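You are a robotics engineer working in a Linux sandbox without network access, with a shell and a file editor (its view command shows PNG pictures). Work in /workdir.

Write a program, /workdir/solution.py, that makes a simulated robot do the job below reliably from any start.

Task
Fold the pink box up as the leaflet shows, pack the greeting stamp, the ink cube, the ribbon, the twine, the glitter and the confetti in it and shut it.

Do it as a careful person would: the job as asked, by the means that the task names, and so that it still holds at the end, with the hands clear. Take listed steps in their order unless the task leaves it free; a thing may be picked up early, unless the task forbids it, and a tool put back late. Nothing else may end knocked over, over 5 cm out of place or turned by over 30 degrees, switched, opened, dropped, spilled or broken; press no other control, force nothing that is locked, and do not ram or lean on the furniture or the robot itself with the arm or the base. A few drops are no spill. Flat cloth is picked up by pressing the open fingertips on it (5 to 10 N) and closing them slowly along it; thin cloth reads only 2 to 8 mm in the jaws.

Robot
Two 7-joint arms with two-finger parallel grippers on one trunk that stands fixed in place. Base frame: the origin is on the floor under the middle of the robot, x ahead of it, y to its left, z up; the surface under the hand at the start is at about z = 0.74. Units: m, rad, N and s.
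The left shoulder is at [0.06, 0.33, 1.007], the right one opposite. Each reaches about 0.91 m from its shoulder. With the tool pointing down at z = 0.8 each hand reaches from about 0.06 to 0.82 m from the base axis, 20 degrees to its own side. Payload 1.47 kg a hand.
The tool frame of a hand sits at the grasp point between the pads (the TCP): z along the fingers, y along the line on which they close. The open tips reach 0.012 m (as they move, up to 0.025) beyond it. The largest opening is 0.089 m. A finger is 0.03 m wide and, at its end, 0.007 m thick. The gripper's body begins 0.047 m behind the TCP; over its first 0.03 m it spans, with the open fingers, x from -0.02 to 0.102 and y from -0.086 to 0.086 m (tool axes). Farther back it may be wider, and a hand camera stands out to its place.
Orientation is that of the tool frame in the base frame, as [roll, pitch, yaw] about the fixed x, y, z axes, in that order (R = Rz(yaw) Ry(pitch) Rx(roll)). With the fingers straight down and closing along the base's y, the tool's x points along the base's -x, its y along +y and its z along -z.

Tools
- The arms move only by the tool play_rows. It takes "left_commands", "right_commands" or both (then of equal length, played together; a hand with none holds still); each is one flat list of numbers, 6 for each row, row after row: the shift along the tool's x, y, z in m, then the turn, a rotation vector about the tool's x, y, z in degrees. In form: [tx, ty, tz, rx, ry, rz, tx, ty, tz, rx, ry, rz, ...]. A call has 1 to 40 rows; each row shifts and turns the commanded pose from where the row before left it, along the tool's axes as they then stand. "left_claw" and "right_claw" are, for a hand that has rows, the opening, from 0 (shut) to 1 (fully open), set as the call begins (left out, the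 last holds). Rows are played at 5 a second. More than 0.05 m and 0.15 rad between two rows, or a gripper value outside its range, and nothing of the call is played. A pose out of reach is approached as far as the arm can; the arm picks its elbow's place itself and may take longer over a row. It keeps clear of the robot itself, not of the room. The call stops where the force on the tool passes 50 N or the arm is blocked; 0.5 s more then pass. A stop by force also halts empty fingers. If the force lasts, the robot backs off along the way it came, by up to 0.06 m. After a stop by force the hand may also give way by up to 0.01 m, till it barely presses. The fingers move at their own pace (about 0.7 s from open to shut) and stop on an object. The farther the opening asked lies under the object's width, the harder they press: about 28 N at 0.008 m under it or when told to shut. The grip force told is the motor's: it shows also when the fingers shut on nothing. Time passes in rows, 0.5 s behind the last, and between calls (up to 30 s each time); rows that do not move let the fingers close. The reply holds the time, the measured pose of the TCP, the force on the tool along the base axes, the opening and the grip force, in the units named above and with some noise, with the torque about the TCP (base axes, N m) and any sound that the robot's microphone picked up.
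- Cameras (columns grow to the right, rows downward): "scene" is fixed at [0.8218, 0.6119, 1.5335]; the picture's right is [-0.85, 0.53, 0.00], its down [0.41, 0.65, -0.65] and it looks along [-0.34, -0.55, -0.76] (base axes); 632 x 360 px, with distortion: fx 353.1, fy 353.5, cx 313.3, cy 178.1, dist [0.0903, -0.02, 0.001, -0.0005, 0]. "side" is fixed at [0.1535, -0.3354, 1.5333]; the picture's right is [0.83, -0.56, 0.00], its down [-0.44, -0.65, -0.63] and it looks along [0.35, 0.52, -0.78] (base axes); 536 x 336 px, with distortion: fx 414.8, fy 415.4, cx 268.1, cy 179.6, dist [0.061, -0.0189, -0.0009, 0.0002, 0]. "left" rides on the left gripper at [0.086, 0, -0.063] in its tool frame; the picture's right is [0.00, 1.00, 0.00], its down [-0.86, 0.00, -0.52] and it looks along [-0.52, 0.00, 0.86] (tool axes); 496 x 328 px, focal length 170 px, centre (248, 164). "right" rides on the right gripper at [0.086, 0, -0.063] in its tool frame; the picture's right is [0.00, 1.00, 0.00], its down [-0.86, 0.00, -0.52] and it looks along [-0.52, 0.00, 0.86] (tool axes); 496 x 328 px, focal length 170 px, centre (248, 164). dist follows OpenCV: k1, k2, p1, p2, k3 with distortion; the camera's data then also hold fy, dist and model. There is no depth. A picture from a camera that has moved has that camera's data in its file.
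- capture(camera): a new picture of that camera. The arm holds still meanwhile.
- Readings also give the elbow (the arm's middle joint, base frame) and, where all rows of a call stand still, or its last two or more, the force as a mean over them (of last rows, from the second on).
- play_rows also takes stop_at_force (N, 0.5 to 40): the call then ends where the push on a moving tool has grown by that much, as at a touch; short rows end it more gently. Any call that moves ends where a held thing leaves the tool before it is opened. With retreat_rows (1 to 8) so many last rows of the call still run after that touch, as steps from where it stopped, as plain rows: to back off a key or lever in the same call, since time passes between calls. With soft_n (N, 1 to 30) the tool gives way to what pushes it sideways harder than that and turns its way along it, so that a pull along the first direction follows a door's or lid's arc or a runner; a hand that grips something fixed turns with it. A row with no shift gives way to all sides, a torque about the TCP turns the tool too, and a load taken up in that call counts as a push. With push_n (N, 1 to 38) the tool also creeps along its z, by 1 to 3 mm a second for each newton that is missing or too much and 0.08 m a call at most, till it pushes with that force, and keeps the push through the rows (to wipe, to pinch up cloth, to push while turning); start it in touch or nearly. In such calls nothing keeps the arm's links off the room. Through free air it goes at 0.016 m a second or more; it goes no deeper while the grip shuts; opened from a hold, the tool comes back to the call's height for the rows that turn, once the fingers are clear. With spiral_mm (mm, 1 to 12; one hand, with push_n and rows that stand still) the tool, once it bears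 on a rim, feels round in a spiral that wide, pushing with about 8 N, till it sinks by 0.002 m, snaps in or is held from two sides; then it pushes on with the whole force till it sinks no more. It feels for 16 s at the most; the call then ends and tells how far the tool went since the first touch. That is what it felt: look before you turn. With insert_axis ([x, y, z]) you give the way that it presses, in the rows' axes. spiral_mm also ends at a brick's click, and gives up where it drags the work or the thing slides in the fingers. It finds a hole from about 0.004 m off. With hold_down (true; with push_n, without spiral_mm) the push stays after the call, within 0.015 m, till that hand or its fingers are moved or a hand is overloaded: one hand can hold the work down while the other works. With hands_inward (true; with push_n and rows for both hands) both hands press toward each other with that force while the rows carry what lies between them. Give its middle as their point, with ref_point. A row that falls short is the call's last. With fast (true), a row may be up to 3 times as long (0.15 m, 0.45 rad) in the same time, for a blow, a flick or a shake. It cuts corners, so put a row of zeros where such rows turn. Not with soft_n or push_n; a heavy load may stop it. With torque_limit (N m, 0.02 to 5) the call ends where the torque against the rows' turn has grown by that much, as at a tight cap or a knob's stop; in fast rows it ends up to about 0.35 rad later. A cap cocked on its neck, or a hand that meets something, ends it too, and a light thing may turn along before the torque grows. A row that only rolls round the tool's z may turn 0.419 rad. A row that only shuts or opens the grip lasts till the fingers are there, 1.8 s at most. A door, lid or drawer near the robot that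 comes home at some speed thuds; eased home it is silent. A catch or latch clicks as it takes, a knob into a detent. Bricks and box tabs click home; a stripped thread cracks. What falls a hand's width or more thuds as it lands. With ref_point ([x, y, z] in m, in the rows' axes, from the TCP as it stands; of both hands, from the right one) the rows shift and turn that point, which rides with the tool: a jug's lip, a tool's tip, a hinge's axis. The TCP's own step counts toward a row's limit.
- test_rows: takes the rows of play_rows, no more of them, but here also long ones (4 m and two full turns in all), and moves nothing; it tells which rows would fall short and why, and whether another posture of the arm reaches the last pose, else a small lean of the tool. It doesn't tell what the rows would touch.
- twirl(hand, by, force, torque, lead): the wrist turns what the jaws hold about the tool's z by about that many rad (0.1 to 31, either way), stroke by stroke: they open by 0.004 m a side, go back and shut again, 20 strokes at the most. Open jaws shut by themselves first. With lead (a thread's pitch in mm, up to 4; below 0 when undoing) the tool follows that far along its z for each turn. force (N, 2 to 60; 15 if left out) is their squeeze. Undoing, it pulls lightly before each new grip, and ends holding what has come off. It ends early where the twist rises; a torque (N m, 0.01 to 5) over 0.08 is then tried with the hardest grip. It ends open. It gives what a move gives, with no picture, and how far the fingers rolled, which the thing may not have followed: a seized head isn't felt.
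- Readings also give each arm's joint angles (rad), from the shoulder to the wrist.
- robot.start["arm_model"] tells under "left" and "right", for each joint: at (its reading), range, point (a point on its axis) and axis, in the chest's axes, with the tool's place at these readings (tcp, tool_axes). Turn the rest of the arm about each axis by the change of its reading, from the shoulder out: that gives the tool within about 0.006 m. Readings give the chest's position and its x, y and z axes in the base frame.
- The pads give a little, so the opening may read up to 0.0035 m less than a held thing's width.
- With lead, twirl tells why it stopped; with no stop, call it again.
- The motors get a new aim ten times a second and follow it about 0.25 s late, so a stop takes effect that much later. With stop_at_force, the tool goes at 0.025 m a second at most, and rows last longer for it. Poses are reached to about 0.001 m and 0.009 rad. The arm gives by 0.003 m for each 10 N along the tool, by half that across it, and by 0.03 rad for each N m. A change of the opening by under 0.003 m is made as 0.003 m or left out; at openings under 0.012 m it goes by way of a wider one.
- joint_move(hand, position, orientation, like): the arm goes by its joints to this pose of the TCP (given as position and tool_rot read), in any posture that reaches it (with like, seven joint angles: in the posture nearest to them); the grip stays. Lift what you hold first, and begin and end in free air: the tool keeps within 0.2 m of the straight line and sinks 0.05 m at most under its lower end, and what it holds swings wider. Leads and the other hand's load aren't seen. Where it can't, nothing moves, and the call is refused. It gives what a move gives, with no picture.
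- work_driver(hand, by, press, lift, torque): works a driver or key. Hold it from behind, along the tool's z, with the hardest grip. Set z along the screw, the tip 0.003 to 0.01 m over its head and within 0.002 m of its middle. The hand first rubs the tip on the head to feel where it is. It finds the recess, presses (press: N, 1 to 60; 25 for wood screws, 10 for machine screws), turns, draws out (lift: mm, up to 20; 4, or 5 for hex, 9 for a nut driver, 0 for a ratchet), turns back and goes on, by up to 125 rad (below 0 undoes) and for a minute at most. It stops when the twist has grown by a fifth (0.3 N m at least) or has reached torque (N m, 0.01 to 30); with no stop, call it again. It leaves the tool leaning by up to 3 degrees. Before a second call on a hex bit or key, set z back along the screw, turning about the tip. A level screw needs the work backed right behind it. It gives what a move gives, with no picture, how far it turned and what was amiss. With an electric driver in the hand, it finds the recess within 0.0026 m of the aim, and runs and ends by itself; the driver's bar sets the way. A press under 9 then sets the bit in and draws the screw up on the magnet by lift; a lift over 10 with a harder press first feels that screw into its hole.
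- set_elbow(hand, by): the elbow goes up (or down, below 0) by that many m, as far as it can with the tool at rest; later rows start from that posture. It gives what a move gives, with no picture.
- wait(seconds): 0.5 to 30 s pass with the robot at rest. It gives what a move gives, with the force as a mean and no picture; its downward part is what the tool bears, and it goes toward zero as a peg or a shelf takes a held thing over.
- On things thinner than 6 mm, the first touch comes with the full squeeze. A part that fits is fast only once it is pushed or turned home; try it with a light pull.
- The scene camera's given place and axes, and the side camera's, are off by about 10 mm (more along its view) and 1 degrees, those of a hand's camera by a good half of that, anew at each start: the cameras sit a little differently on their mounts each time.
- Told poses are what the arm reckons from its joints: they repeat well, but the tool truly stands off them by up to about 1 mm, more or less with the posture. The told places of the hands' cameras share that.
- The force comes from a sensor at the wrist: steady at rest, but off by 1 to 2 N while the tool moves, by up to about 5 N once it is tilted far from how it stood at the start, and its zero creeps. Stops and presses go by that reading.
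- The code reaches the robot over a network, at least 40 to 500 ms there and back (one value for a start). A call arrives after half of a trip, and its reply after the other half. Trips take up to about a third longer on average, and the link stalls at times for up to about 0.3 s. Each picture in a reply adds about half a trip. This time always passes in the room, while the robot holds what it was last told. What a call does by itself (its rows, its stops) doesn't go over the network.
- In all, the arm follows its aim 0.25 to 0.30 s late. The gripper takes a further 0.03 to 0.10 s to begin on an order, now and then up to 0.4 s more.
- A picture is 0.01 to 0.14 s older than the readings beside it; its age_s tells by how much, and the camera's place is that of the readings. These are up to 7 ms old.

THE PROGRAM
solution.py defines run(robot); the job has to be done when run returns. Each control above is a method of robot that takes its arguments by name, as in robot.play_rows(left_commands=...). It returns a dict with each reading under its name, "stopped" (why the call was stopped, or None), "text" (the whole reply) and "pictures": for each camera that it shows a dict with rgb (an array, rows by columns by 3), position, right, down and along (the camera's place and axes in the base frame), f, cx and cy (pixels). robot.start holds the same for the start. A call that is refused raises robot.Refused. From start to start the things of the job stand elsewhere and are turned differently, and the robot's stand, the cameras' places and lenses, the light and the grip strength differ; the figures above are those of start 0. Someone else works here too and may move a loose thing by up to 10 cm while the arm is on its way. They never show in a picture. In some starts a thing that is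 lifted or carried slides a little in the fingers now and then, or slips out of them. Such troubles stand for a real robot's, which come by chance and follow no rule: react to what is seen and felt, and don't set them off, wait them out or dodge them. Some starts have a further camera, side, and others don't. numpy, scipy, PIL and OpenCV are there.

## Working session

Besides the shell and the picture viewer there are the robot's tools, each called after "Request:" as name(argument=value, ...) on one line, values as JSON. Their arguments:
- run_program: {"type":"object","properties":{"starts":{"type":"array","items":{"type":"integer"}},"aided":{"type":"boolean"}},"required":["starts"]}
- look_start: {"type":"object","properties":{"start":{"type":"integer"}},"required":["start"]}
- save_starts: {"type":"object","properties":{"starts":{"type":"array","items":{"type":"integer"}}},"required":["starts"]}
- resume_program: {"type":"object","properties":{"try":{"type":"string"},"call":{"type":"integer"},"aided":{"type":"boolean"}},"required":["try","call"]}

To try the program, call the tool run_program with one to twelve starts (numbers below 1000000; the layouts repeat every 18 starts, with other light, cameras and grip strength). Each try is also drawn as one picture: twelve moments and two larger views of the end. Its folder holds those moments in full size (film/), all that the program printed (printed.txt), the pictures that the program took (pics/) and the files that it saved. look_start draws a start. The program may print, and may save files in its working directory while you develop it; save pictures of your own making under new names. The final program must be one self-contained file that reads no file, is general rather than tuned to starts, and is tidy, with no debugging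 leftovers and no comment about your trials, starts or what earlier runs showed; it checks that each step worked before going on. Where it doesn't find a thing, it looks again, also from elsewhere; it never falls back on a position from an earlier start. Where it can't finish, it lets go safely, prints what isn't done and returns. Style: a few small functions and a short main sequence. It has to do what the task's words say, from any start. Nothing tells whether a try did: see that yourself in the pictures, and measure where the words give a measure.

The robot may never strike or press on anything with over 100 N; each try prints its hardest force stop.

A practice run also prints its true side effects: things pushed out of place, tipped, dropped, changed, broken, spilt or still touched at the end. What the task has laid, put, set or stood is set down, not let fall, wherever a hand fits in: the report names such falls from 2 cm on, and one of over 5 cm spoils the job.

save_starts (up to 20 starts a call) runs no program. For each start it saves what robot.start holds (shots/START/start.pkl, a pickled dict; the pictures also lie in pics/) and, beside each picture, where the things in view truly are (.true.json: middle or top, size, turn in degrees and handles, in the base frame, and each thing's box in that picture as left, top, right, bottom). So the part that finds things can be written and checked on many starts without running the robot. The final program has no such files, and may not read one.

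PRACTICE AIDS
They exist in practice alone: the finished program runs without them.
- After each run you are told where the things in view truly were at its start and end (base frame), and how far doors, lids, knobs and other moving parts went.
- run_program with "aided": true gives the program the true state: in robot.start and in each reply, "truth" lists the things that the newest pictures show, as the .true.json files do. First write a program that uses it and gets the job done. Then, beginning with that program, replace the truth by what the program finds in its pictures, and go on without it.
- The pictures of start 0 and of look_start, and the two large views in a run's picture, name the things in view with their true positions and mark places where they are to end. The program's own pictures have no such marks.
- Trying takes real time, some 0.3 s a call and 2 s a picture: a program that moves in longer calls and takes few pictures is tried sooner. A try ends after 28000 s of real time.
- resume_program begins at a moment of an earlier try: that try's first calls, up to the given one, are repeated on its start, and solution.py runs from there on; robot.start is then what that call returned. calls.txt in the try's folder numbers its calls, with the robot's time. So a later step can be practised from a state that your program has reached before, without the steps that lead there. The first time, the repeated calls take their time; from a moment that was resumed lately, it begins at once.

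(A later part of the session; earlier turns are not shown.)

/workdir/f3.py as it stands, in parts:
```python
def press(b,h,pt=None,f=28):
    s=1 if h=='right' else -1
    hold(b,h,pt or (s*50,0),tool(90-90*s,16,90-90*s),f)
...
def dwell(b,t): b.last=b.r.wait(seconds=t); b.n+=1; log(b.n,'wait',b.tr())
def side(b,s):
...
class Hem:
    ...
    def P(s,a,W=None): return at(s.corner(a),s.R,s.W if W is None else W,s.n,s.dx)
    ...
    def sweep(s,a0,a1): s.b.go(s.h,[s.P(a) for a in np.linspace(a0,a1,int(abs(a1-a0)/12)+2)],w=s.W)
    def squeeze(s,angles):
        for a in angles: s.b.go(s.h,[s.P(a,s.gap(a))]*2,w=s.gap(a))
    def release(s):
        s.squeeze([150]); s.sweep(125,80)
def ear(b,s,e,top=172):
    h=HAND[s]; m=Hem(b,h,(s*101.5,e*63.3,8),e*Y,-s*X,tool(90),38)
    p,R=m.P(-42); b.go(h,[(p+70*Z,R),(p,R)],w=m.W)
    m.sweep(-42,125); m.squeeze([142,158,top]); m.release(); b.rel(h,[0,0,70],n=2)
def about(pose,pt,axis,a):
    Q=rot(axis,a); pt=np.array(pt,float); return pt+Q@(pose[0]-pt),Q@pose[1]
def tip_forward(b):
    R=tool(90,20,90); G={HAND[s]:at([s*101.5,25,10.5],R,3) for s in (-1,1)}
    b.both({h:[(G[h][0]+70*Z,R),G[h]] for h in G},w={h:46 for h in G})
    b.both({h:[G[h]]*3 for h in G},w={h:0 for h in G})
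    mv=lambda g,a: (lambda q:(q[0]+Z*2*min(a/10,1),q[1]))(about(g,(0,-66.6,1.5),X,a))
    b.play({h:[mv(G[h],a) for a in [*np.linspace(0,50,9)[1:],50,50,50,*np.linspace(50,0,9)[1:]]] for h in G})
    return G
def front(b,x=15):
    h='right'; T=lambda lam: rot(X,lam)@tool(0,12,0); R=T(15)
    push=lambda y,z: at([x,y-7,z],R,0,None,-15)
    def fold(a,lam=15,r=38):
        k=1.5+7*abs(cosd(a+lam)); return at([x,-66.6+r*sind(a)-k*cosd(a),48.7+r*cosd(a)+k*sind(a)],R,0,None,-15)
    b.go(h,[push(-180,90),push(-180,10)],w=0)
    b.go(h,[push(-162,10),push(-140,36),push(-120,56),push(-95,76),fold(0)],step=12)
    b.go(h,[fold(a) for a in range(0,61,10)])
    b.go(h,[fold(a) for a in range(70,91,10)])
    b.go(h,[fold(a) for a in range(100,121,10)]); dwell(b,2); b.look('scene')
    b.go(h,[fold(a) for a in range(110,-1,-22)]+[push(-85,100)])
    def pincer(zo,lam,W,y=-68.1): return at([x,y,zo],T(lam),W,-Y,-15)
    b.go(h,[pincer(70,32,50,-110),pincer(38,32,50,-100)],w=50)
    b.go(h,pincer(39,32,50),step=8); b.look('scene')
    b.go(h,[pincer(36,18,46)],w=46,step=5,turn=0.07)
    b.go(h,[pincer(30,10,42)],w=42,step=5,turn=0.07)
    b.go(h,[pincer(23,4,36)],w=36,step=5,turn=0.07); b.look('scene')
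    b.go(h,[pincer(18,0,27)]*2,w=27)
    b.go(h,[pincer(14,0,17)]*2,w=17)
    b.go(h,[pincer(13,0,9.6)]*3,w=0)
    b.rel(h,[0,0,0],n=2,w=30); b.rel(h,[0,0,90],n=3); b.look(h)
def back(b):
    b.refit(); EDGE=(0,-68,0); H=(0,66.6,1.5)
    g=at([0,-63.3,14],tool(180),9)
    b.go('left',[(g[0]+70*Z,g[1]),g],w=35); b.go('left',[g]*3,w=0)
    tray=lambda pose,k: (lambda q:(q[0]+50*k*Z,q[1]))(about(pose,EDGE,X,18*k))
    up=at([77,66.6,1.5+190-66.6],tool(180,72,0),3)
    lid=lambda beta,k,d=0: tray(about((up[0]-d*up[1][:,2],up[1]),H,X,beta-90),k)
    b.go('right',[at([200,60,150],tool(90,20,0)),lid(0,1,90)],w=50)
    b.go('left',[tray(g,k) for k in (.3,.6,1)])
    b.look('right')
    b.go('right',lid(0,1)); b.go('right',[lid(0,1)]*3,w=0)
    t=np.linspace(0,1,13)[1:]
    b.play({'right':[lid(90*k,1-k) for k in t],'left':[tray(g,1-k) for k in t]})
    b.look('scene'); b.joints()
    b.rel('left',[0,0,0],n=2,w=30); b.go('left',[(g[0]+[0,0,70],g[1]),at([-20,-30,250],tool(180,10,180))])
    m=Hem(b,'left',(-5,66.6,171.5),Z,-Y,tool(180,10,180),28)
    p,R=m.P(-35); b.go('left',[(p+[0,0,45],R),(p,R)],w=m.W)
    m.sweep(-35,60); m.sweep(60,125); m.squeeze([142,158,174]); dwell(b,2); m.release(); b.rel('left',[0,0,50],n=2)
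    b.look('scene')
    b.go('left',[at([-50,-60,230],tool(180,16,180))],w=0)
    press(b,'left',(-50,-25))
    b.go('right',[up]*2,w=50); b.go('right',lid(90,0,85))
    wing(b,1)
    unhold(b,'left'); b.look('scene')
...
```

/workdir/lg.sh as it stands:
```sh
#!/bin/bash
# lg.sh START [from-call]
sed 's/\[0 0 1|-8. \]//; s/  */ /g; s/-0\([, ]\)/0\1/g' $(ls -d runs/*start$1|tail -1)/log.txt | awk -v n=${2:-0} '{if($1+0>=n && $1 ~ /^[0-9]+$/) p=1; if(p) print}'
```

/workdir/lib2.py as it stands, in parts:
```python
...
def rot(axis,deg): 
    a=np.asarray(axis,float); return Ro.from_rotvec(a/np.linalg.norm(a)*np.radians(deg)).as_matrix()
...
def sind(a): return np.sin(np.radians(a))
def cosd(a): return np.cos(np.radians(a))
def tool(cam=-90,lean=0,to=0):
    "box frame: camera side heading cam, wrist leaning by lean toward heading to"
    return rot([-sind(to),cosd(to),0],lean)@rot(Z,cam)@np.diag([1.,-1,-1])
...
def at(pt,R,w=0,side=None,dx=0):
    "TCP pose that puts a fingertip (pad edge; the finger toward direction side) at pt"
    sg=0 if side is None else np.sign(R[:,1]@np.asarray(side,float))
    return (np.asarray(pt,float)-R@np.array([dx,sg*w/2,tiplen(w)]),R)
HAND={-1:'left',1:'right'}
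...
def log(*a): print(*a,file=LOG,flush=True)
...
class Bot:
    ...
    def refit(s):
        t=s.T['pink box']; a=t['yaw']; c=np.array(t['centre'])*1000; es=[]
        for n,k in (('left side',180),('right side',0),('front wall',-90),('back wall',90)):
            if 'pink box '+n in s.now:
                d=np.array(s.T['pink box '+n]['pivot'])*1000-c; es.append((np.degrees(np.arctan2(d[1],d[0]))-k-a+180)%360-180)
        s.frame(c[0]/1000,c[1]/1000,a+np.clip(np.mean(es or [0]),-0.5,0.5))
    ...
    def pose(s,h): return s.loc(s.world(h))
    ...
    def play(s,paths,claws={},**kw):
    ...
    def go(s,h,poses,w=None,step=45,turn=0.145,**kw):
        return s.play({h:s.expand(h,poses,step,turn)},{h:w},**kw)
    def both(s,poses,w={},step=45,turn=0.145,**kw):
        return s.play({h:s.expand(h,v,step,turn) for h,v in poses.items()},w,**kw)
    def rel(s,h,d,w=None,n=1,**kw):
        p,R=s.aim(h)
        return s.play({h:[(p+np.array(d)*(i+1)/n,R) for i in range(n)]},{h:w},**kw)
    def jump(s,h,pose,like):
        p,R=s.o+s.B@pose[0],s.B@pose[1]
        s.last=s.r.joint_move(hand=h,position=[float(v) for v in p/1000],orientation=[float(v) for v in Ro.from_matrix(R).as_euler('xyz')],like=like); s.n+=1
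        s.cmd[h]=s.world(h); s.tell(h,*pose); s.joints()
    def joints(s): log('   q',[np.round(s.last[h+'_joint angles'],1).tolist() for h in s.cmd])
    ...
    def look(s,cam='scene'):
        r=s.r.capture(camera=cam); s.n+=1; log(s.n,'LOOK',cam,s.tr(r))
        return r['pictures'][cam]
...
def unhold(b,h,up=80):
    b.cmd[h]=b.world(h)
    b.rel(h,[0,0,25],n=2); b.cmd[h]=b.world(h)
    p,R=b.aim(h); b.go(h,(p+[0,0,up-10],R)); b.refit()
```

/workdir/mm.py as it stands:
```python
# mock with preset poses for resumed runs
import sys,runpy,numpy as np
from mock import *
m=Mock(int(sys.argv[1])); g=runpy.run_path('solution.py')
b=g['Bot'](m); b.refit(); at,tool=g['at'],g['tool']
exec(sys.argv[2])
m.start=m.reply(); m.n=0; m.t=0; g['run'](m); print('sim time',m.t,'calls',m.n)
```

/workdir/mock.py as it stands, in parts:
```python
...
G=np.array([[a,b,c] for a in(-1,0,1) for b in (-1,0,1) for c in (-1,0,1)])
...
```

```bash
cd /workdir && grep -n -B8 -A10 "ls=147" runs/009_start11/printed.txt | cut -c1-200
```

```text
9-   tip [-24.8  39. ] F [ 8.7 -6.5] box[0 3 1] -75  ls=56
10-   tip [-47.1  29.6] F [-0.1 -0.1] box[0 3 1] -75  ls=25
11-   tip [-0.6 35. ] F [ 1.8 -5.8] box[1 4 1] -75  ls=90
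12-   tip [-47.3  29.9] F [-0.1 -0. ] box[1 4 1] -75  ls=48
13-   tip [15.8 33.6] F [3.4 0.3] box[0 4 1] -75  ls=116
14-   tip [-47.5  29.3] F [-0.2 -0.2] box[0 4 1] -75  ls=58
15-   tip [30.2 31.9] F [ 3.7 -1. ] box[0 4 1] -75  lbe=-1 lfe=-1 ls=135
16-   tip [-48.3  29.2] F [-0.1  0.1] box[0 4 1] -75  lbe=-1 lfe=-1 ls=69
17:   tip [35.7 23.7] F [ 14.1 -13.5] box[0 4 1] -75  lbe=-28 lfe=-28 ls=147
18-   tip [-47.6  28.4] F [-0.2 -0.1] box[0 4 1] -75  lbe=-12 lfe=-12 ls=78
19-   tip [-47.4  28.2] F [-0.2 -0.1] box[0 4 1] -75  lbe=-12 lfe=-12 ls=78
20-  LOOK left box [0.1 4.1 1. ] yaw -75.0 tilt 0; ls=78 rs=0 lfe=-12 lbe=-12 rfe=0 rbe=0 fw=0 bw=0
```

```bash
cd /workdir
python3 - <<'E'
s=open('/workdir/f3.py').read()
i=s.index('def ear(b,s,e,top=172):'); j=s.index('def back(b):')
new='''def ear(b,s,e,top=172):
    h=HAND[s]; m=Hem(b,h,(s*101.5,e*63.3,8),e*Y,-s*X,tool(90),38)
    p,R=m.P(-42); b.go(h,[(p+70*Z,R),(p,R)],w=m.W)
    if top>125: m.sweep(-42,125); m.squeeze([142,158,top]); m.release()
    else: m.sweep(-42,top); m.sweep(top,30)
    b.rel(h,[0,0,70],n=2)
def about(pose,pt,axis,a):
    Q=rot(axis,a); pt=np.array(pt,float); return pt+Q@(pose[0]-pt),Q@pose[1]
def tip_forward(b):
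    R=tool(90,22,90)
    def grip(s,flare,pitch=0,back=0):
        g=at([s*101.5,10,17],R,3); g=about((g[0]-back*R[:,2],R),(s*101.5,0,1.5),Y,s*flare)
        p,Q=about(g,(0,-66.6,1.5),X,pitch); return p+Z*2*min(pitch/10,1),Q
    S={'left':-1,'right':1}
    b.both({h:[grip(s,18,0,70),grip(s,18)] for h,s in S.items()},w={h:36 for h in S})
    b.both({h:[grip(s,28)]*3 for h,s in S.items()},w={h:0 for h in S})
    b.both({h:[grip(s,28,a) for a in (7,14,21,28,35,42,49,55)] for h,s in S.items()}); b.joints(); b.look('left')
    b.both({h:[grip(s,f,55) for f in (21,14,7,0)] for h,s in S.items()}); b.joints(); b.look('left')
    b.both({h:[grip(s,0,a) for a in (49,42,35,28,21,14,7,0)] for h,s in S.items()})
    b.both({h:[grip(s,0)]*2 for h,s in S.items()},w={'left':9,'right':40}); b.rel('right',[0,0,80],n=2)
    b.refit()
    R=tool(90,12,90)
    b.go('left',at([-101.5,5,10],R,3)); b.go('left',at([-101.5,5,0],R,3),stop_at_force=3,step=1.5)
    b.rel('left',[0,0,-2],n=3,w=0)
    b.rel('left',[-1,-4,-10],n=3)
    b.rel('left',[0,0,0],n=3,push_n=28,hold_down=True,insert_axis=[float(v) for v in R.T@-Z]); b.refit()
def front(b,x=15):
    h='right'; T=lambda lam: rot(X,lam)@tool(0,12,0); R=T(15)
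    push=lambda y,z: at([x,y-7,z],R,0,None,-15)
    def fold(a,lam=15,r=38):
        k=1.5+7*abs(cosd(a+lam)); return at([x,-66.6+r*sind(a)-k*cosd(a),48.7+r*cosd(a)+k*sind(a)],R,0,None,-15)
    b.go(h,[push(-180,90),push(-180,10)],w=0)
    b.go(h,[push(-162,10),push(-140,36),push(-120,56),push(-95,76),fold(0)],step=12)
    b.go(h,[fold(a) for a in range(0,61,10)])
    b.go(h,[fold(a) for a in range(70,91,10)])
    b.go(h,[fold(a) for a in range(100,111,10)])
    b.go(h,[fold(a) for a in range(120,131,10)]); dwell(b,2); b.look('scene')
    b.go(h,[fold(a) for a in range(110,-1,-22)]+[push(-95,100)])
    def pincer(zo,lam,W,y=-68.1): return at([x,y,zo],T(lam),W,-Y,-15)
    b.go(h,[pincer(55,35,46,-145),pincer(39,35,46,-135)],w=46); b.look('right')
    b.go(h,[pincer(37,35,46,-95)],step=8)
    b.go(h,[pincer(34,33,46,-72)],step=8); b.look('right')
    b.go(h,[pincer(36,18,46)],w=46,step=5,turn=0.07)
    b.go(h,[pincer(30,10,42)],w=42,step=5,turn=0.07)
    b.go(h,[pincer(23,4,36)],w=36,step=5,turn=0.07); b.look('right')
    b.go(h,[pincer(18,0,27)]*2,w=27)
    b.go(h,[pincer(14,0,17)]*2,w=17)
    b.go(h,[pincer(13,0,9.6)]*3,w=0)
    b.rel(h,[0,0,0],n=2,w=30); b.rel(h,[0,0,90],n=3); b.look(h)
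'''
s=s[:i]+new+s[j:]
open('/workdir/f3.py','w').write(s)
E
cat > m.py <<'E'
def run(robot):
    b=Bot(robot); v=abs(robot.start['left_position'][0]-0.4909)<1e-3
    top=100 if v else 112
    try:
        b.refit()
        b.jump('left',at([-160,0,200],tool(90)),[-0.5,-0.3,0.4,2.2,0.1,1.1,0])
        b.jump('right',at([120,0,200],tool(0)),[0,0.6,1.0,1.6,-0.5,1.3,2.6])
        press(b,'right'); side(b,-1); ear(b,-1,1); ear(b,-1,-1,top)
        unhold(b,'right')
        b.both({'right':at([125,0,110],tool(90)),'left':at([-60,0,110],tool(180,16,180))})
        press(b,'left',(-45,0)); side(b,1); ear(b,1,1); ear(b,1,-1,top)
        unhold(b,'left'); b.go('left',at([-110,0,110],tool(90,10,90)))
        tip_forward(b)
        b.go('right',at([60,-200,130],tool(0)))
        front(b,25)
        b.look('left')
    except Abort: log('ABORT')
E
cat lib2.py f3.py m.py > solution.py; python3 mock.py 40;  grep ' q ' log.txt
```

```text
   joint_move left [-0.5 -0.3  0.4  2.3  0.1  1.1 -0.1] err 0
   joint_move right [ 0.   0.5  1.   1.6 -0.5  1.3  2.6] err 0
   !! call 37: hands 13 ik 0 bodyz 78 
sim time 157.14999999999992 calls 94
   q [[-0.5, -0.3, 0.4, 2.3, 0.1, 1.1, -0.1], [1.3, -0.8, -0.7, 2.2, -0.5, 1.6, -2.4]]
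   q [[-0.5, -0.3, 0.4, 2.3, 0.1, 1.1, -0.1], [0.0, 0.5, 1.0, 1.6, -0.5, 1.3, 2.6]]
   q [[-0.9, -0.4, 0.9, 2.9, 1.6, 0.7, -1.7], [1.2, 0.3, -0.4, 2.5, -0.4, -0.3, 0.9]]
   q [[-0.8, -0.5, 1.3, 2.8, 1.9, 0.1, -1.2], [2.0, 0.6, -1.0, 2.2, 0.0, 0.3, 1.0]]
```

Request:
run_program(starts=[22,40], aided=true)

```text
start 22: the program ran to its end; ended at 174 s after 94 calls; force stops 0; side effects: swap box is still touched; swap box left side is still touched; picture: runs/019_start22/film.png
truly, at the start (base frame, m): pink box middle [0.463, 0.192, 0.741], turned -88.0 degrees; greeting stamp middle [0.481, -0.356, 0.757], turned 9.0 degrees; pink box inside top [0.465, 0.192, 0.743], turned -88.0 degrees; ink cube middle [0.571, -0.346, 0.757], turned -5.0 degrees; ribbon middle [0.472, -0.178, 0.757], turned -6.0 degrees; twine middle [0.564, -0.173, 0.757], turned 12.0 degrees; glitter middle [0.474, -0.268, 0.757], turned 10.0 degrees; confetti middle [0.566, -0.263, 0.757], turned -4.0 degrees; pink box right side middle [0.468, 0.067, 0.741], turned to 0.0 degrees (shut 90.0, open 0.0); pink box right back ear middle [0.557, 0.07, 0.741], turned to 0.0 degrees (shut 90.0, open 0.0); pink box back wall middle [0.554, 0.195, 0.741], turned to -0.0 degrees (shut 90.0, open 0.0); pink box right front ear middle [0.375, 0.064, 0.741], turned to -0.0 degrees (shut 90.0, open 0.0); pink box front wall middle [0.373, 0.189, 0.741], turned to -0.0 degrees (shut 90.0, open 0.0); pink box right lid wing middle [0.645, 0.084, 0.741], turned to 0.0 degrees (shut 90.0, open 0.0); pink box wall top middle [0.346, 0.188, 0.741], turned to -0.0 degrees (shut 90.0, open 0.0); pink box lid middle [0.639, 0.198, 0.741], turned to -0.0 degrees (shut 90.0, open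 0.0)
truly, at the end (base frame, m): pink box middle [0.46, 0.187, 0.741], turned -87.0 degrees; greeting stamp middle [0.481, -0.356, 0.757], turned 9.0 degrees; pink box inside top [0.462, 0.187, 0.743], turned -87.0 degrees; ink cube middle [0.571, -0.346, 0.757], turned -5.0 degrees; ribbon middle [0.472, -0.178, 0.757], turned -6.0 degrees; twine middle [0.564, -0.173, 0.757], turned 12.0 degrees; glitter middle [0.474, -0.268, 0.757], turned 10.0 degrees; confetti middle [0.566, -0.263, 0.757], turned -4.0 degrees; pink box left side middle [0.455, 0.288, 0.765], turned to 89.8 degrees (shut 90.0, open 0.0); pink box left back ear middle [0.52, 0.265, 0.765], turned to 89.3 degrees (shut 90.0, open 0.0); pink box left front ear middle [0.374, 0.262, 0.765], turned to 49.6 degrees (shut 90.0, open 0.0); pink box right front ear middle [0.383, 0.096, 0.77], turned to 49.5 degrees (shut 90.0, open 0.0); pink box back wall middle [0.55, 0.191, 0.742], turned to 0.2 degrees (shut 90.0, open 0.0); pink box inner wall middle [0.324, 0.18, 0.764], turned to 6.5 degrees (shut 90.0, open 0.0); pink box front wall middle [0.37, 0.182, 0.743], turned to 3.4 degrees (shut 90.0, open 0.0); pink box wall top middle [0.344, 0.181, 0.746], turned to 32.6 degrees (shut 90.0, open 0.0)
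truly, parts that move: pink box right side turns from 90 (shut) to 0 (open) degrees: 0 at the start, 0 to 133.5 on the way, 75 at the end; pink box right back ear turns from 90 (shut) to 0 (open) degrees: 0 at the start, -0.1 to 172 on the way, 92 at the end; pink box back wall turns from 90 (shut) to 0 (open) degrees: -0 at the start, -1.1 to 0.4 on the way, 0.2 at the end; pink box right front ear turns from 90 (shut) to 0 (open) degrees: -0 at the start, -0 to 99.6 on the way, 49.5 at the end; pink box front wall turns from 90 (shut) to 0 (open) degrees: -0 at the start, -0.1 to 51.2 on the way, 3.4 at the end; pink box right lid wing turns from 90 (shut) to 0 (open) degrees: 0 at the start, 0 to 0.1 on the way, 0.1 at the end; pink box wall top turns from 90 (shut) to 0 (open) degrees: -0 at the start, -0 to 32.6 on the way, 32.6 at the end; pink box lid turns from 90 (shut) to 0 (open) degrees: -0 at the start, -0 to -0 on the way, -0 at the end

start 40: the program ran to its end; ended at 188 s after 94 calls; force stops 0; side effects: swap box left side is still touched; picture: runs/019_start40/film.png
truly, at the start (base frame, m): pink box middle [0.463, 0.192, 0.741], turned -88.0 degrees; greeting stamp middle [0.482, -0.355, 0.757], turned 9.0 degrees; pink box inside top [0.465, 0.192, 0.743], turned -88.0 degrees; ink cube middle [0.571, -0.346, 0.757], turned -5.0 degrees; ribbon middle [0.472, -0.178, 0.757], turned -6.0 degrees; twine middle [0.564, -0.173, 0.757], turned 12.0 degrees; glitter middle [0.474, -0.268, 0.757], turned 10.0 degrees; confetti middle [0.566, -0.263, 0.757], turned -4.0 degrees; pink box right side middle [0.468, 0.067, 0.741], turned to 0.0 degrees (shut 90.0, open 0.0); pink box right front ear middle [0.375, 0.064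, 0.741], turned to -0.0 degrees (shut 90.0, open 0.0); pink box right back ear middle [0.557, 0.07, 0.741], turned to 0.0 degrees (shut 90.0, open 0.0); pink box front wall middle [0.373, 0.189, 0.741], turned to -0.0 degrees (shut 90.0, open 0.0); pink box back wall middle [0.554, 0.195, 0.741], turned to -0.0 degrees (shut 90.0, open 0.0); pink box wall top middle [0.346, 0.188, 0.741], turned to -0.0 degrees (shut 90.0, open 0.0); pink box right lid wing middle [0.645, 0.084, 0.741], turned to 0.0 degrees (shut 90.0, open 0.0); pink box inner wall middle [0.32, 0.187, 0.741], turned to -0.0 degrees (shut 90.0, open 0.0)
truly, at the end (base frame, m): pink box middle [0.46, 0.187, 0.741], turned -87.0 degrees; greeting stamp middle [0.482, -0.355, 0.757], turned 9.0 degrees; pink box inside top [0.461, 0.187, 0.743], turned -87.0 degrees; ink cube middle [0.571, -0.346, 0.757], turned -5.0 degrees; ribbon middle [0.472, -0.178, 0.757], turned -6.0 degrees; twine middle [0.564, -0.173, 0.757], turned 12.0 degrees; glitter middle [0.474, -0.268, 0.757], turned 10.0 degrees; confetti middle [0.566, -0.263, 0.757], turned -4.0 degrees; pink box left side middle [0.453, 0.288, 0.765], turned to 90.0 degrees (shut 90.0, open 0.0); pink box left back ear middle [0.518, 0.266, 0.765], turned to 90.1 degrees (shut 90.0, open 0.0); pink box left front ear middle [0.376, 0.259, 0.765], turned to 57.2 degrees (shut 90.0, open 0.0); pink box right front ear middle [0.385, 0.098, 0.771], turned to 55.0 degrees (shut 90.0, open 0.0); pink box back wall middle [0.55, 0.192, 0.741], turned to 0.2 degrees (shut 90.0, open 0.0); pink box inner wall middle [0.324, 0.179, 0.765], turned to 3.8 degrees (shut 90.0, open 0.0); pink box front wall middle [0.369, 0.182, 0.743], turned to 3.9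 degrees (shut 90.0, open 0.0); pink box wall top middle [0.343, 0.18, 0.747], turned to 34.9 degrees (shut 90.0, open 0.0)
truly, parts that move: pink box right side turns from 90 (shut) to 0 (open) degrees: 0 at the start, 0 to 132.5 on the way, 74.2 at the end; pink box right front ear turns from 90 (shut) to 0 (open) degrees: -0 at the start, -0 to 108.4 on the way, 55 at the end; pink box right back ear turns from 90 (shut) to 0 (open) degrees: 0 at the start, 0 to 172 on the way, 92.2 at the end; pink box front wall turns from 90 (shut) to 0 (open) degrees: -0 at the start, -0 to 51.5 on the way, 3.9 at the end; pink box back wall turns from 90 (shut) to 0 (open) degrees: -0 at the start, -1.2 to 0.6 on the way, 0.2 at the end; pink box wall top turns from 90 (shut) to 0 (open) degrees: -0 at the start, -0 to 34.9 on the way, 34.9 at the end; pink box right lid wing turns from 90 (shut) to 0 (open) degrees: 0 at the start, 0 to 0.1 on the way, 0 at the end; pink box inner wall turns from 90 (shut) to 0 (open) degrees: -0 at the start, -0 to 6.1 on the way, 3.8 at the end
```

```bash
cd /workdir && sed -i 's/ lbe=9[0-2]//g' runs/019_*/log.txt; sed -i 's/ rbe=9[0-3]//g' runs/019_*/log.txt; ./lg.sh 22 53 | cut -c1-200; echo; ./lg.sh 40 58 | cut -c1-200
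```

```text
53 L -46,-7,87 F0,0,0 w0 [-1 0 1|-88 ] lbe=89 lfe=49 ls=75 rfe=50 rs=75 
54 L -110,0,110 F0,1,0 w0 lbe=89 lfe=49 ls=75 rfe=50 rs=75 
55 L -106,11,17 F0,2,0 w36 lbe=89 lfe=49 ls=75 rfe=50 rs=75 
55 R 106,11,16 F0,0,0 w36 lbe=89 lfe=49 ls=75 rfe=50 rs=75 
56 L -109,11,16 F0,2,0 w3 [1 -1 2|-88 ] lbe=89 lfe=49 ls=62 rfe=50 rs=62 
56 R 109,11,15 F0,0,0 w3 [1 -1 2|-88 ] lbe=89 lfe=49 ls=62 rfe=50 rs=62 
57 L -109,-33,75 F2,0,2 w3 [1 -29 58|-88 54] bw=-1 fw=51 lbe=89 lfe=67 ls=62 rfe=67 rs=61 
57 R 109,-34,74 F-2,-1,1 w3 [1 -29 58|-88 54] bw=-1 fw=51 lbe=89 lfe=67 ls=62 rfe=67 rs=61 
 q [[-0.6, -0.3, 0.5, 2.9, 1.6, 0.6, -1.7], [-0.1, 0.4, 0.8, 2.2, -2.0, 0.2, 2.1]]
58 LOOK left [1 -29 58|-88 54] bw=-1 fw=51 lbe=89 lfe=67 ls=62 rfe=67 rs=61
59 L -101,-34,76 F1,-2,0 w3 [0 -28 58|-88 54] bw=-1 fw=51 lbe=89 lfe=87 ls=90 rfe=87 rs=89 
59 R 102,-35,75 F-1,1,1 w3 [0 -28 58|-88 54] bw=-1 fw=51 lbe=89 lfe=87 ls=90 rfe=87 rs=89 
 q [[-0.6, -0.3, 1.1, 2.8, 2.2, -0.0, -1.6], [0.2, 0.4, 0.8, 2.1, -1.3, 0.8, 1.9]]
60 LOOK left [0 -28 58|-88 54] bw=-1 fw=51 lbe=89 lfe=87 ls=90 rfe=87 rs=89
61 L -101,11,18 F0,1,3 w3 [0 0 2|-88 ] fw=20 lbe=89 lfe=82 ls=90 rfe=82 rs=90 
61 R 102,10,17 F1,-1,2 w3 [0 0 2|-88 ] fw=20 lbe=89 lfe=82 ls=90 rfe=82 rs=90 
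62 L -101,10,17 F0,1,0 w8 [5 1 1|-88 ] fw=20 lbe=89 lfe=60 ls=81 rfe=50 rs=75 
62 R 102,10,18 F0,0,0 w40 [5 1 1|-88 ] fw=20 lbe=89 lfe=60 ls=81 rfe=50 rs=75 
63 R 102,11,97 F0,0,0 w40 [5 1 2|-88 ] fw=20 lbe=89 lfe=60 ls=81 rfe=50 rs=75 
64 L -101,5,10 F0,1,0 w8 [5 -3 2|-87 ] fw=18 lbe=89 lfe=58 ls=81 rfe=50 rs=75 
65 L -101,5,7 e1,0,7 F0,1,0 w8 [5 -3 2|-87 ] fw=17 lbe=89 lfe=57 ls=81 rfe=50 rs=75 STOP 
66 L -101,5,6 F0,0,1 w3 [1 -6 1|-88 ] fw=5 lbe=89 lfe=55 ls=89 rfe=50 rs=75 
67 L -101,5,6 e1,4,10 F-1,4,20 w3 [1 -6 1|-88 ] fw=5 lbe=89 lfe=55 ls=89 rfe=50 rs=75 
68 L -101,5,6 e1,4,10 F-2,2,29 w3 [1 -6 1|-88 ] fw=4 lbe=89 lfe=55 ls=90 rfe=50 rs=75 
69 R 59,-200,132 F0,0,0 w40 fw=4 iw=1 lbe=89 lfe=55 ls=90 wt=1 
70 R 38,-186,8 F0,0,0 w0 fw=4 iw=1 lbe=89 lfe=55 ls=90 rfe=50 wt=1 
71 R 39,-74,83 F0,0,0 w0 [-1 5 1|-86 ] fw=4 iw=6 lbe=89 lfe=52 ls=89 rfe=50 wt=29 
72 R 39,-34,67 F0,0,0 w0 [-1 5 1|-86 ] fw=4 iw=6 lbe=89 lfe=52 ls=90 rfe=50 rs=75 wt=29 
73 R 39,-27,49 F0,0,0 w0 [-1 5 1|-87 ] fw=4 lbe=89 lfe=52 ls=90 rfe=50 rs=75 wt=29 
74 R 39,-28,37 F0,0,0 w0 [-1 5 1|-87 ] fw=4 lbe=89 lfe=52 ls=90 rfe=50 rs=75 wt=29 
75 R 39,-32,27 F0,0,0 w0 [-1 4 1|-87 ] fw=4 iw=6 lbe=89 lfe=52 ls=90 rfe=50 rs=75 wt=29 
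76 wait [-1 4 1|-87 ] fw=4 iw=6 lbe=89 lfe=52 ls=90 rfe=50 rs=75 wt=29
77 LOOK scene [-1 4 1|-87 ] fw=4 iw=6 lbe=89 lfe=52 ls=90 rfe=50 rs=75 wt=29
78 R 39,-101,97 F0,0,0 w0 [-1 4 1|-87 ] fw=4 iw=6 lbe=89 lfe=52 ls=90 rfe=50 wt=29 
79 R 38,-117,51 e-1,-2,2 F2,-5,4 w46 [-1 4 1|-87 ] iw=8 lbe=89 lfe=50 ls=90 rfe=50 wt=31 
80 LOOK right [-1 4 1|-87 ] iw=8 lbe=89 lfe=50 ls=90 rfe=50 wt=31
81 R 40,-73,48 F0,0,0 w47 [-2 6 1|-86 ] fw=3 iw=6 lbe=89 lfe=50 ls=90 rfe=50 rs=75 wt=33 
82 R 39,-51,45 F0,0,0 w46 [-2 6 1|-87 ] fw=3 iw=6 lbe=89 lfe=50 ls=90 rfe=50 rs=75 wt=33 
83 LOOK right [-2 6 1|-87 ] fw=3 iw=6 lbe=89 lfe=50 ls=90 rfe=50 rs=75 wt=33
84 R 39,-44,41 F0,0,1 w46 [-2 5 1|-87 ] fw=3 iw=6 lbe=89 lfe=50 ls=90 rfe=50 rs=75 wt=33 
85 R 40,-47,30 F0,0,0 w42 [-2 5 1|-87 ] fw=3 iw=6 lbe=89 lfe=50 ls=90 rfe=50 rs=75 wt=33 
86 R 39,-49,21 F-1,0,0 w36 [-2 5 1|-87 ] fw=3 iw=6 lbe=89 lfe=50 ls=90 rfe=50 rs=75 wt=33 
87 LOOK right [-2 5 1|-87 ] fw=3 iw=6 lbe=89 lfe=50 ls=90 rfe=50 rs=75 wt=33
88 R 39,-54,15 F0,0,0 w27 [-2 5 1|-87 ] fw=3 iw=6 lbe=89 lfe=50 ls=90 rfe=50 rs=75 wt=33 
89 R 39,-59,11 F0,0,0 w17 [-2 5 1|-87 ] fw=3 iw=6 lbe=89 lfe=50 ls=90 rfe=50 rs=75 wt=33 
90 R 39,-63,11 F0,0,0 w0 [-2 5 1|-87 ] fw=3 iw=6 lbe=89 lfe=50 ls=90 rfe=50 rs=75 wt=33 
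91 R 39,-63,11 F0,0,0 w30 [-2 4 1|-87 ] fw=3 iw=6 lbe=89 lfe=50 ls=90 rfe=50 rs=75 wt=33 
92 R 40,-63,100 F0,0,0 w30 [-2 4 1|-87 ] fw=3 iw=6 lbe=89 lfe=50 ls=90 rfe=50 wt=33 
93 LOOK right [-2 4 1|-87 ] fw=3 iw=6 lbe=89 lfe=50 ls=90 rfe=50 wt=33
94 LOOK left [-2 4 1|-87 ] fw=3 iw=6 lbe=89 lfe=50 ls=90 rfe=50 wt=33

58 LOOK left [-1 -29 58|-88 54] bw=-1 fw=52 lfe=68 ls=62 rfe=67 rs=61
59 L -102,-36,76 F-2,0,0 w3 [-1 -29 58|-88 54] bw=-1 fw=51 lfe=87 ls=90 rfe=87 rs=90 
59 R 101,-36,76 F3,1,2 w3 [-1 -29 58|-88 54] bw=-1 fw=51 lfe=87 ls=90 rfe=87 rs=90 
 q [[-0.6, -0.3, 1.1, 2.8, 2.2, -0.0, -1.6], [0.2, 0.4, 0.8, 2.1, -1.3, 0.8, 1.9]]
60 LOOK left [-1 -29 58|-88 54] bw=-1 fw=51 lfe=87 ls=90 rfe=87 rs=90
61 L -102,11,18 F-3,-1,3 w3 [-1 0 2|-88 1] fw=21 lfe=83 ls=90 rfe=82 rs=90 
61 R 102,11,19 e1,1,2 F3,0,2 w3 [-1 0 2|-88 1] fw=21 lfe=83 ls=90 rfe=82 rs=90 
62 L -101,10,17 F0,0,0 w8 [4 1 1|-88 ] fw=21 lfe=62 ls=81 rfe=55 rs=74 
62 R 101,11,18 F-1,-1,0 w40 [4 1 1|-88 ] fw=21 lfe=62 ls=81 rfe=55 rs=74 
63 R 101,10,97 F0,-1,0 w40 [5 1 1|-87 ] fw=21 lfe=62 ls=81 rfe=55 rs=74 
64 L -102,4,10 F0,0,0 w8 [4 -3 2|-86 ] fw=18 lfe=60 ls=82 rfe=55 rs=74 
65 L -101,4,8 e0,-1,8 F0,0,0 w8 [4 -3 2|-86 ] fw=18 lfe=59 ls=82 rfe=55 rs=74 STOP 
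66 L -101,4,7 F0,2,3 w3 [1 -6 1|-87 ] fw=5 lfe=57 ls=90 rfe=55 rs=74 
67 L -101,4,7 e1,3,11 F0,4,23 w3 [1 -6 1|-87 ] fw=5 lfe=57 ls=90 rfe=55 rs=74 
68 L -101,4,7 e1,3,11 F-1,3,29 w3 [1 -6 1|-87 ] fw=4 lfe=57 ls=90 rfe=55 rs=74 
69 R 59,-200,131 F0,0,0 w40 fw=4 iw=1 lfe=57 ls=90 wt=1 
70 R 38,-187,8 e-1,-1,1 F0,0,0 w0 fw=4 iw=1 lfe=57 ls=90 rfe=55 wt=1 
71 R 39,-75,85 F0,0,0 w0 [-1 4 1|-86 ] fw=5 iw=4 lfe=57 ls=90 rfe=55 wt=30 
72 R 39,-35,68 F0,0,0 w0 [-1 3 1|-86 ] fw=5 iw=4 lfe=57 ls=90 rfe=55 rs=74 wt=30 
73 R 38,-28,50 F0,0,0 w0 [-1 3 1|-86 ] fw=5 lfe=57 ls=90 rfe=55 rs=74 wt=30 
74 R 39,-28,38 F0,0,0 w0 [-1 3 1|-86 ] fw=5 lfe=57 ls=90 rfe=55 rs=74 wt=30 
75 R 39,-32,28 F0,0,0 w0 [-1 3 1|-86 ] fw=5 iw=4 lfe=57 ls=90 rfe=55 rs=74 wt=30 
76 wait [-1 3 1|-86 ] fw=5 iw=4 lfe=57 ls=90 rfe=55 rs=74 wt=30
77 LOOK scene [-1 2 1|-86 ] fw=5 iw=4 lfe=57 ls=90 rfe=55 rs=74 wt=30
78 R 40,-100,98 F1,0,0 w0 [-1 2 1|-86 ] fw=5 iw=4 lfe=57 ls=90 rfe=55 wt=30 
79 R 38,-118,51 e-2,-4,2 F1,-4,3 w46 [-1 2 1|-86 ] iw=6 lfe=57 ls=90 rfe=55 wt=33 
80 LOOK right [-1 2 1|-86 ] iw=6 lfe=57 ls=90 rfe=55 wt=33
81 R 39,-75,49 F0,1,0 w47 [-3 6 1|-85 ] fw=4 iw=4 lfe=57 ls=90 rfe=55 rs=74 wt=35 
82 R 39,-52,45 F0,0,0 w46 [-3 5 1|-86 ] fw=4 iw=4 lfe=57 ls=90 rfe=55 rs=74 wt=35 
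83 LOOK right [-3 5 1|-86 ] fw=4 iw=4 lfe=57 ls=90 rfe=55 rs=74 wt=35
84 R 38,-46,41 F0,0,0 w46 [-3 4 1|-86 ] fw=4 iw=4 lfe=57 ls=90 rfe=55 rs=74 wt=35 
85 R 39,-48,32 F0,0,0 w42 [-3 4 1|-86 ] fw=4 iw=4 lfe=57 ls=90 rfe=55 rs=74 wt=35 
86 R 39,-50,22 F0,-1,0 w36 [-2 4 1|-86 ] fw=4 iw=4 lfe=57 ls=90 rfe=55 rs=74 wt=35 
87 LOOK right [-2 4 1|-86 ] fw=4 iw=4 lfe=57 ls=90 rfe=55 rs=74 wt=35
88 R 39,-54,16 F0,-1,0 w28 [-2 3 1|-86 ] fw=4 iw=4 lfe=57 ls=90 rfe=55 rs=74 wt=35 
89 R 39,-60,11 F0,-1,0 w16 [-2 3 1|-86 ] fw=4 iw=4 lfe=57 ls=90 rfe=55 rs=74 wt=35 
90 R 39,-64,12 F0,0,0 w0 [-2 3 1|-86 ] fw=4 iw=4 lfe=57 ls=90 rfe=55 rs=74 wt=35 
91 R 38,-63,11 F0,0,0 w30 [-2 3 1|-86 ] fw=4 iw=4 lfe=57 ls=90 rfe=55 rs=74 wt=35 
92 R 40,-63,101 F0,-1,0 w30 [-2 3 1|-87 ] fw=4 iw=4 lfe=57 ls=90 rfe=55 wt=35 
93 LOOK right [-2 3 1|-87 ] fw=4 iw=4 lfe=57 ls=90 rfe=55 wt=35
94 LOOK left [-2 3 1|-87 ] fw=4 iw=4 lfe=57 ls=90 rfe=55 wt=35
```

```bash
cd /workdir && python3 - <<'E'
s=open('/workdir/f3.py').read()
i=s.index('def tip_forward(b):'); j=s.index('def front(b')
new='''def tip_forward(b):
    R=tool(90,22,90); S={'left':-1,'right':1}; G={h:at([s*101.5,-3,14],R,3) for h,s in S.items()}
    b.both({h:[(G[h][0]+[4*s,0,70],R),(G[h][0]+[4*s,0,0],R)] for h,s in S.items()},w={h:36 for h in S})
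    b.both({h:[G[h]]*2 for h in S},w={h:12 for h in S})
    b.go('left',(G['left'][0]-12*Z,R),stop_at_force=2,step=1.5)
    G['left']=(G['left'][0]*[1,1,0]+Z*b.pose('left')[0][2],R)
    b.both({h:[G[h]]*3 for h in S},w={h:0 for h in S})
    def grip(h,flare,pitch,up=3):
        p,Q=about(about(G[h],(S[h]*101.5,0,1.5),Y,S[h]*flare),(0,-66.6,1.5),X,pitch); return p+Z*up,Q
    way=[(0,0),(7,0),(14,0),(21,3),(28,8)]+[(28,a) for a in (15,22,29,36,43)]+[(24,50),(17,55),(9,55),(0,55)]+[(0,a) for a in (49,42,35,28,21,14,7)]+[(0,0,0)]
    b.play({h:[grip(h,*w) for w in way] for h in S})
    b.rel('right',[0,0,0],n=2,w=40); b.rel('right',[0,0,80],n=2)
    b.rel('left',[0,0,-12],n=3)
    b.rel('left',[0,0,0],n=3,push_n=28,hold_down=True,insert_axis=[float(v) for v in R.T@-Z]); b.refit()
'''
s=s[:i]+new+s[j:]
open('/workdir/f3.py','w').write(s)
E
cat > m.py <<'E'
def run(robot):
    b=Bot(robot,54)
    try:
        b.refit()
        tip_forward(b)
        b.go('right',at([60,-200,130],tool(0)))
        front(b,25)
        b.look('left')
    except Abort: log('ABORT')
E
cat lib2.py f3.py m.py > solution.py
python3 mm.py 40 "b.jump('left',at([-101,0,110],tool(90,10,90)),[-0.5,-0.3,0.4,2.2,0.1,1.1,0]); b.jump('right',at([120,-86,80],tool(90)),[-0.3,0.7,1.0,1.8,-0.6,1.2,1.0])"
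```

```text
   joint_move left [-0.4  0.   0.5  2.3 -0.   1.   0.1] err 0
   joint_move right [-0.1  0.6  1.1  2.  -0.7  1.   1.3] err 0Traceback (most recent call last):
  File "/workdir/mm.py", line 7, in <module>
    m.start=m.reply(); m.n=0; m.t=0; g['run'](m); print('sim time',m.t,'calls',m.n)
                                     ~~~~~~~~^^^
  File "solution.py", line 234, in run
    tip_forward(b)
    ~~~~~~~~~~~^^^
  File "solution.py", line 170, in tip_forward
    b.play({h:[grip(h,*w) for w in way] for h in S})
    ~~~~~~^^^^^^^^^^^^^^^^^^^^^^^^^^^^^^^^^^^^^^^^^^
  File "solution.py", line 64, in play
    s.last=s.r.play_rows(**a,**kw); s.n+=1
           ~~~~~~~~~~~~~^^^^^^^^^^
  File "/workdir/mock.py", line 58, in play_rows
    assert np.linalg.norm(rows[h][:,:3],axis=1).max()<=0.05 and np.radians(np.linalg.norm(rows[h][:,3:],axis=1).max())<=0.15
           ^^^^^^^^^^^^^^^^^^^^^^^^^^^^^^^^^^^^^^^^^^^^^^^^^^^^^^^^^^^^^^^^^^^^^^^^^^^^^^^^^^^^^^^^^^^^^^^^^^^^^^^^^^^^^^^^^
AssertionError
```

Request:
resume_program(try="019_start22", call=54, aided=true)

```text
start 22: the program crashed; ended at 119 s after 5 calls; force stops 0; side effects: swap box right side is still touched; swap box left side is still touched; picture: runs/020_start22/film.png
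truly, at the start (base frame, m): pink box middle [0.463, 0.192, 0.741], turned -88.0 degrees; greeting stamp middle [0.481, -0.356, 0.757], turned 9.0 degrees; pink box inside top [0.465, 0.192, 0.743], turned -88.0 degrees; ink cube middle [0.571, -0.346, 0.757], turned -5.0 degrees; ribbon middle [0.472, -0.178, 0.757], turned -6.0 degrees; twine middle [0.564, -0.173, 0.757], turned 12.0 degrees; glitter middle [0.474, -0.268, 0.757], turned 10.0 degrees; confetti middle [0.566, -0.263, 0.757], turned -4.0 degrees; pink box right side middle [0.468, 0.067, 0.741], turned to 0.0 degrees (shut 90.0, open 0.0); pink box right back ear middle [0.557, 0.07, 0.741], turned to 0.0 degrees (shut 90.0, open 0.0); pink box back wall middle [0.554, 0.195, 0.741], turned to -0.0 degrees (shut 90.0, open 0.0); pink box right front ear middle [0.375, 0.064, 0.741], turned to -0.0 degrees (shut 90.0, open 0.0); pink box front wall middle [0.373, 0.189, 0.741], turned to -0.0 degrees (shut 90.0, open 0.0); pink box right lid wing middle [0.645, 0.084, 0.741], turned to 0.0 degrees (shut 90.0, open 0.0); pink box wall top middle [0.346, 0.188, 0.741], turned to -0.0 degrees (shut 90.0, open 0.0); pink box lid middle [0.639, 0.198, 0.741], turned to -0.0 degrees (shut 90.0, open 0.0)
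truly, at the end (base frame, m): pink box middle [0.462, 0.192, 0.742], turned -88.0 degrees; greeting stamp middle [0.481, -0.356, 0.757], turned 9.0 degrees; pink box inside top [0.464, 0.192, 0.743], turned -88.0 degrees; ink cube middle [0.571, -0.346, 0.757], turned -5.0 degrees; ribbon middle [0.472, -0.178, 0.757], turned -6.0 degrees; twine middle [0.564, -0.173, 0.757], turned 12.0 degrees; glitter middle [0.474, -0.268, 0.757], turned 10.0 degrees; confetti middle [0.566, -0.263, 0.757], turned -4.0 degrees; pink box left side middle [0.458, 0.293, 0.765], turned to 90.1 degrees (shut 90.0, open 0.0); pink box right side middle [0.466, 0.09, 0.765], turned to 90.2 degrees (shut 90.0, open 0.0); pink box left back ear middle [0.523, 0.269, 0.765], turned to 89.4 degrees (shut 90.0, open 0.0); pink box right back ear middle [0.527, 0.119, 0.765], turned to 92.2 degrees (shut 90.0, open 0.0); pink box right front ear middle [0.383, 0.109, 0.765], turned to 49.7 degrees (shut 90.0, open 0.0); pink box left front ear middle [0.377, 0.268, 0.765], turned to 49.3 degrees (shut 90.0, open 0.0); pink box back wall middle [0.552, 0.195, 0.742], turned to -0.1 degrees (shut 90.0, open 0.0); pink box front wall middle [0.372, 0.188, 0.742], turned to 0.0 degrees (shut 90.0, open 0.0)
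truly, parts that move: pink box right side turns from 90 (shut) to 0 (open) degrees: 0 at the start, 0 to 133.5 on the way, 90.2 at the end; pink box right back ear turns from 90 (shut) to 0 (open) degrees: 0 at the start, -0.1 to 172 on the way, 92.2 at the end; pink box back wall turns from 90 (shut) to 0 (open) degrees: -0 at the start, -0.1 to 0.1 on the way, -0.1 at the end; pink box right front ear turns from 90 (shut) to 0 (open) degrees: -0 at the start, -0 to 99.6 on the way, 49.7 at the end; pink box front wall turns from 90 (shut) to 0 (open) degrees: -0 at the start, -0 to -0 on the way, 0 at the end; pink box right lid wing turns from 90 (shut) to 0 (open) degrees: 0 at the start, 0 to 0.1 on the way, 0.1 at the end; pink box wall top turns from 90 (shut) to 0 (open) degrees: -0 at the start, -0 to -0 on the way, -0 at the end; pink box lid turns from 90 (shut) to 0 (open) degrees: -0 at the start, -0 to -0 on the way, -0 at the end
Traceback (most recent call last):
  File "solution.py", line 234, in run
    tip_forward(b)
    ~~~~~~~~~~~^^^
  File "solution.py", line 170, in tip_forward
    b.play({h:[grip(h,*w) for w in way] for h in S})
    ~~~~~~^^^^^^^^^^^^^^^^^^^^^^^^^^^^^^^^^^^^^^^^^^
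  File "solution.py", line 64, in play
    s.last=s.r.play_rows(**a,**kw); s.n+=1
           ~~~~~~~~~~~~~^^^^^^^^^^
Refused: row 14 steps farther than a row can; nothing moved
```

```bash
cd /workdir && sed -i 's/ lbe=\(89\|9[0-2]\)//g; s/ rbe=9[0-3]//g' runs/020_*/log.txt; ./lg.sh 22 | cut -c1-200
```

```text
55 L -106,-3,14 F0,1,0 w36 lfe=49 ls=75 rfe=50 rs=75 
55 R 105,-4,15 F0,0,0 w36 lfe=49 ls=75 rfe=50 rs=75 
56 L -102,-3,14 F-1,2,0 w12 [1 0 2|-88 ] lfe=49 ls=82 rfe=50 rs=86 
56 R 101,-4,14 F1,0,0 w12 [1 0 2|-88 ] lfe=49 ls=82 rfe=50 rs=86 
57 L -102,-3,9 e-1,0,7 F0,1,0 w12 [1 1 1|-88 ] lfe=49 ls=82 rfe=50 rs=86 STOP 
58 L -102,-3,9 F-2,2,0 w3 [0 1 2|-88 ] lfe=49 ls=90 rfe=50 rs=90 
58 R 101,-4,15 F2,0,0 w3 [0 1 2|-88 ] lfe=49 ls=90 rfe=50 rs=90 
```

```bash
cd /workdir && sed -i 's/b.play({h:\[grip(h,\*w) for w in way\] for h in S})/b.both({h:[grip(h,*w) for w in way] for h in S})/; s/(24,50),(17,55),(9,55),(0,55)/(25,49),(21,55),(14,55),(7,55),(0,55)/; s/(21,3),(28,8)/(21,3),(28,7)/; s/(15,22,29,36,43)/(14,21,28,35,42)/' f3.py && cat lib2.py f3.py m.py > solution.py
python3 mm.py 40 "b.jump('left',at([-101,0,110],tool(90,10,90)),[-0.5,-0.3,0.4,2.2,0.1,1.1,0]); b.jump('right',at([120,-86,80],tool(90)),[-0.3,0.7,1.0,1.8,-0.6,1.2,1.0])"
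```

```text
   joint_move left [-0.4  0.   0.5  2.3 -0.   1.   0.1] err 0
   joint_move right [-0.1  0.6  1.1  2.  -0.7  1.   1.3] err 0
sim time 50.40000000000008 calls 35
```

Request:
resume_program(try="019_start22", call=54, aided=true)

```text
start 22: the program ran to its end; ended at 171 s after 35 calls; force stops 0; side effects: swap box is still touched; swap box left side is still touched; picture: runs/021_start22/film.png
truly, at the start (base frame, m): pink box middle [0.463, 0.192, 0.741], turned -88.0 degrees; greeting stamp middle [0.481, -0.356, 0.757], turned 9.0 degrees; pink box inside top [0.465, 0.192, 0.743], turned -88.0 degrees; ink cube middle [0.571, -0.346, 0.757], turned -5.0 degrees; ribbon middle [0.472, -0.178, 0.757], turned -6.0 degrees; twine middle [0.564, -0.173, 0.757], turned 12.0 degrees; glitter middle [0.474, -0.268, 0.757], turned 10.0 degrees; confetti middle [0.566, -0.263, 0.757], turned -4.0 degrees; pink box right side middle [0.468, 0.067, 0.741], turned to 0.0 degrees (shut 90.0, open 0.0); pink box right back ear middle [0.557, 0.07, 0.741], turned to 0.0 degrees (shut 90.0, open 0.0); pink box back wall middle [0.554, 0.195, 0.741], turned to -0.0 degrees (shut 90.0, open 0.0); pink box right front ear middle [0.375, 0.064, 0.741], turned to -0.0 degrees (shut 90.0, open 0.0); pink box front wall middle [0.373, 0.189, 0.741], turned to -0.0 degrees (shut 90.0, open 0.0); pink box right lid wing middle [0.645, 0.084, 0.741], turned to 0.0 degrees (shut 90.0, open 0.0); pink box wall top middle [0.346, 0.188, 0.741], turned to -0.0 degrees (shut 90.0, open 0.0); pink box lid middle [0.639, 0.198, 0.741], turned to -0.0 degrees (shut 90.0, open 0.0)
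truly, at the end (base frame, m): pink box middle [0.462, 0.19, 0.741], turned -89.0 degrees; greeting stamp middle [0.481, -0.356, 0.757], turned 9.0 degrees; pink box inside top [0.464, 0.19, 0.743], turned -89.0 degrees; ink cube middle [0.571, -0.346, 0.757], turned -5.0 degrees; ribbon middle [0.472, -0.178, 0.757], turned -6.0 degrees; twine middle [0.564, -0.173, 0.757], turned 12.0 degrees; glitter middle [0.474, -0.268, 0.757], turned 10.0 degrees; confetti middle [0.566, -0.263, 0.757], turned -4.0 degrees; pink box left side middle [0.46, 0.291, 0.765], turned to 89.9 degrees (shut 90.0, open 0.0); pink box left back ear middle [0.524, 0.266, 0.765], turned to 89.3 degrees (shut 90.0, open 0.0); pink box left front ear middle [0.396, 0.261, 0.765], turned to 87.2 degrees (shut 90.0, open 0.0); pink box inner wall middle [0.386, 0.188, 0.799], turned to 35.0 degrees (shut 90.0, open 0.0); pink box wall top middle [0.367, 0.188, 0.781], turned to 56.7 degrees (shut 90.0, open 0.0); pink box right front ear middle [0.393, 0.108, 0.772], turned to 75.3 degrees (shut 90.0, open 0.0); pink box front wall middle [0.381, 0.188, 0.76], turned to 50.7 degrees (shut 90.0, open 0.0); pink box right side middle [0.465, 0.082, 0.764], turned to 74.7 degrees (shut 90.0, open 0.0)
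truly, parts that move: pink box right side turns from 90 (shut) to 0 (open) degrees: 0 at the start, 0 to 90.3 on the way, 74.7 at the end; pink box right back ear turns from 90 (shut) to 0 (open) degrees: 0 at the start, 0 to 92.2 on the way, 92.1 at the end; pink box back wall turns from 90 (shut) to 0 (open) degrees: -0 at the start, -0.1 to 0.7 on the way, 0.2 at the end; pink box right front ear turns from 90 (shut) to 0 (open) degrees: -0 at the start, -0 to 117.4 on the way, 75.3 at the end; pink box front wall turns from 90 (shut) to 0 (open) degrees: -0 at the start, -0 to 90.7 on the way, 50.7 at the end; pink box right lid wing turns from 90 (shut) to 0 (open) degrees: 0 at the start, 0 to 0 on the way, 0 at the end; pink box wall top turns from 90 (shut) to 0 (open) degrees: -0 at the start, -0 to 98.7 on the way, 56.7 at the end; pink box lid turns from 90 (shut) to 0 (open) degrees: -0 at the start, -0 to -0 on the way, -0 at the end
```

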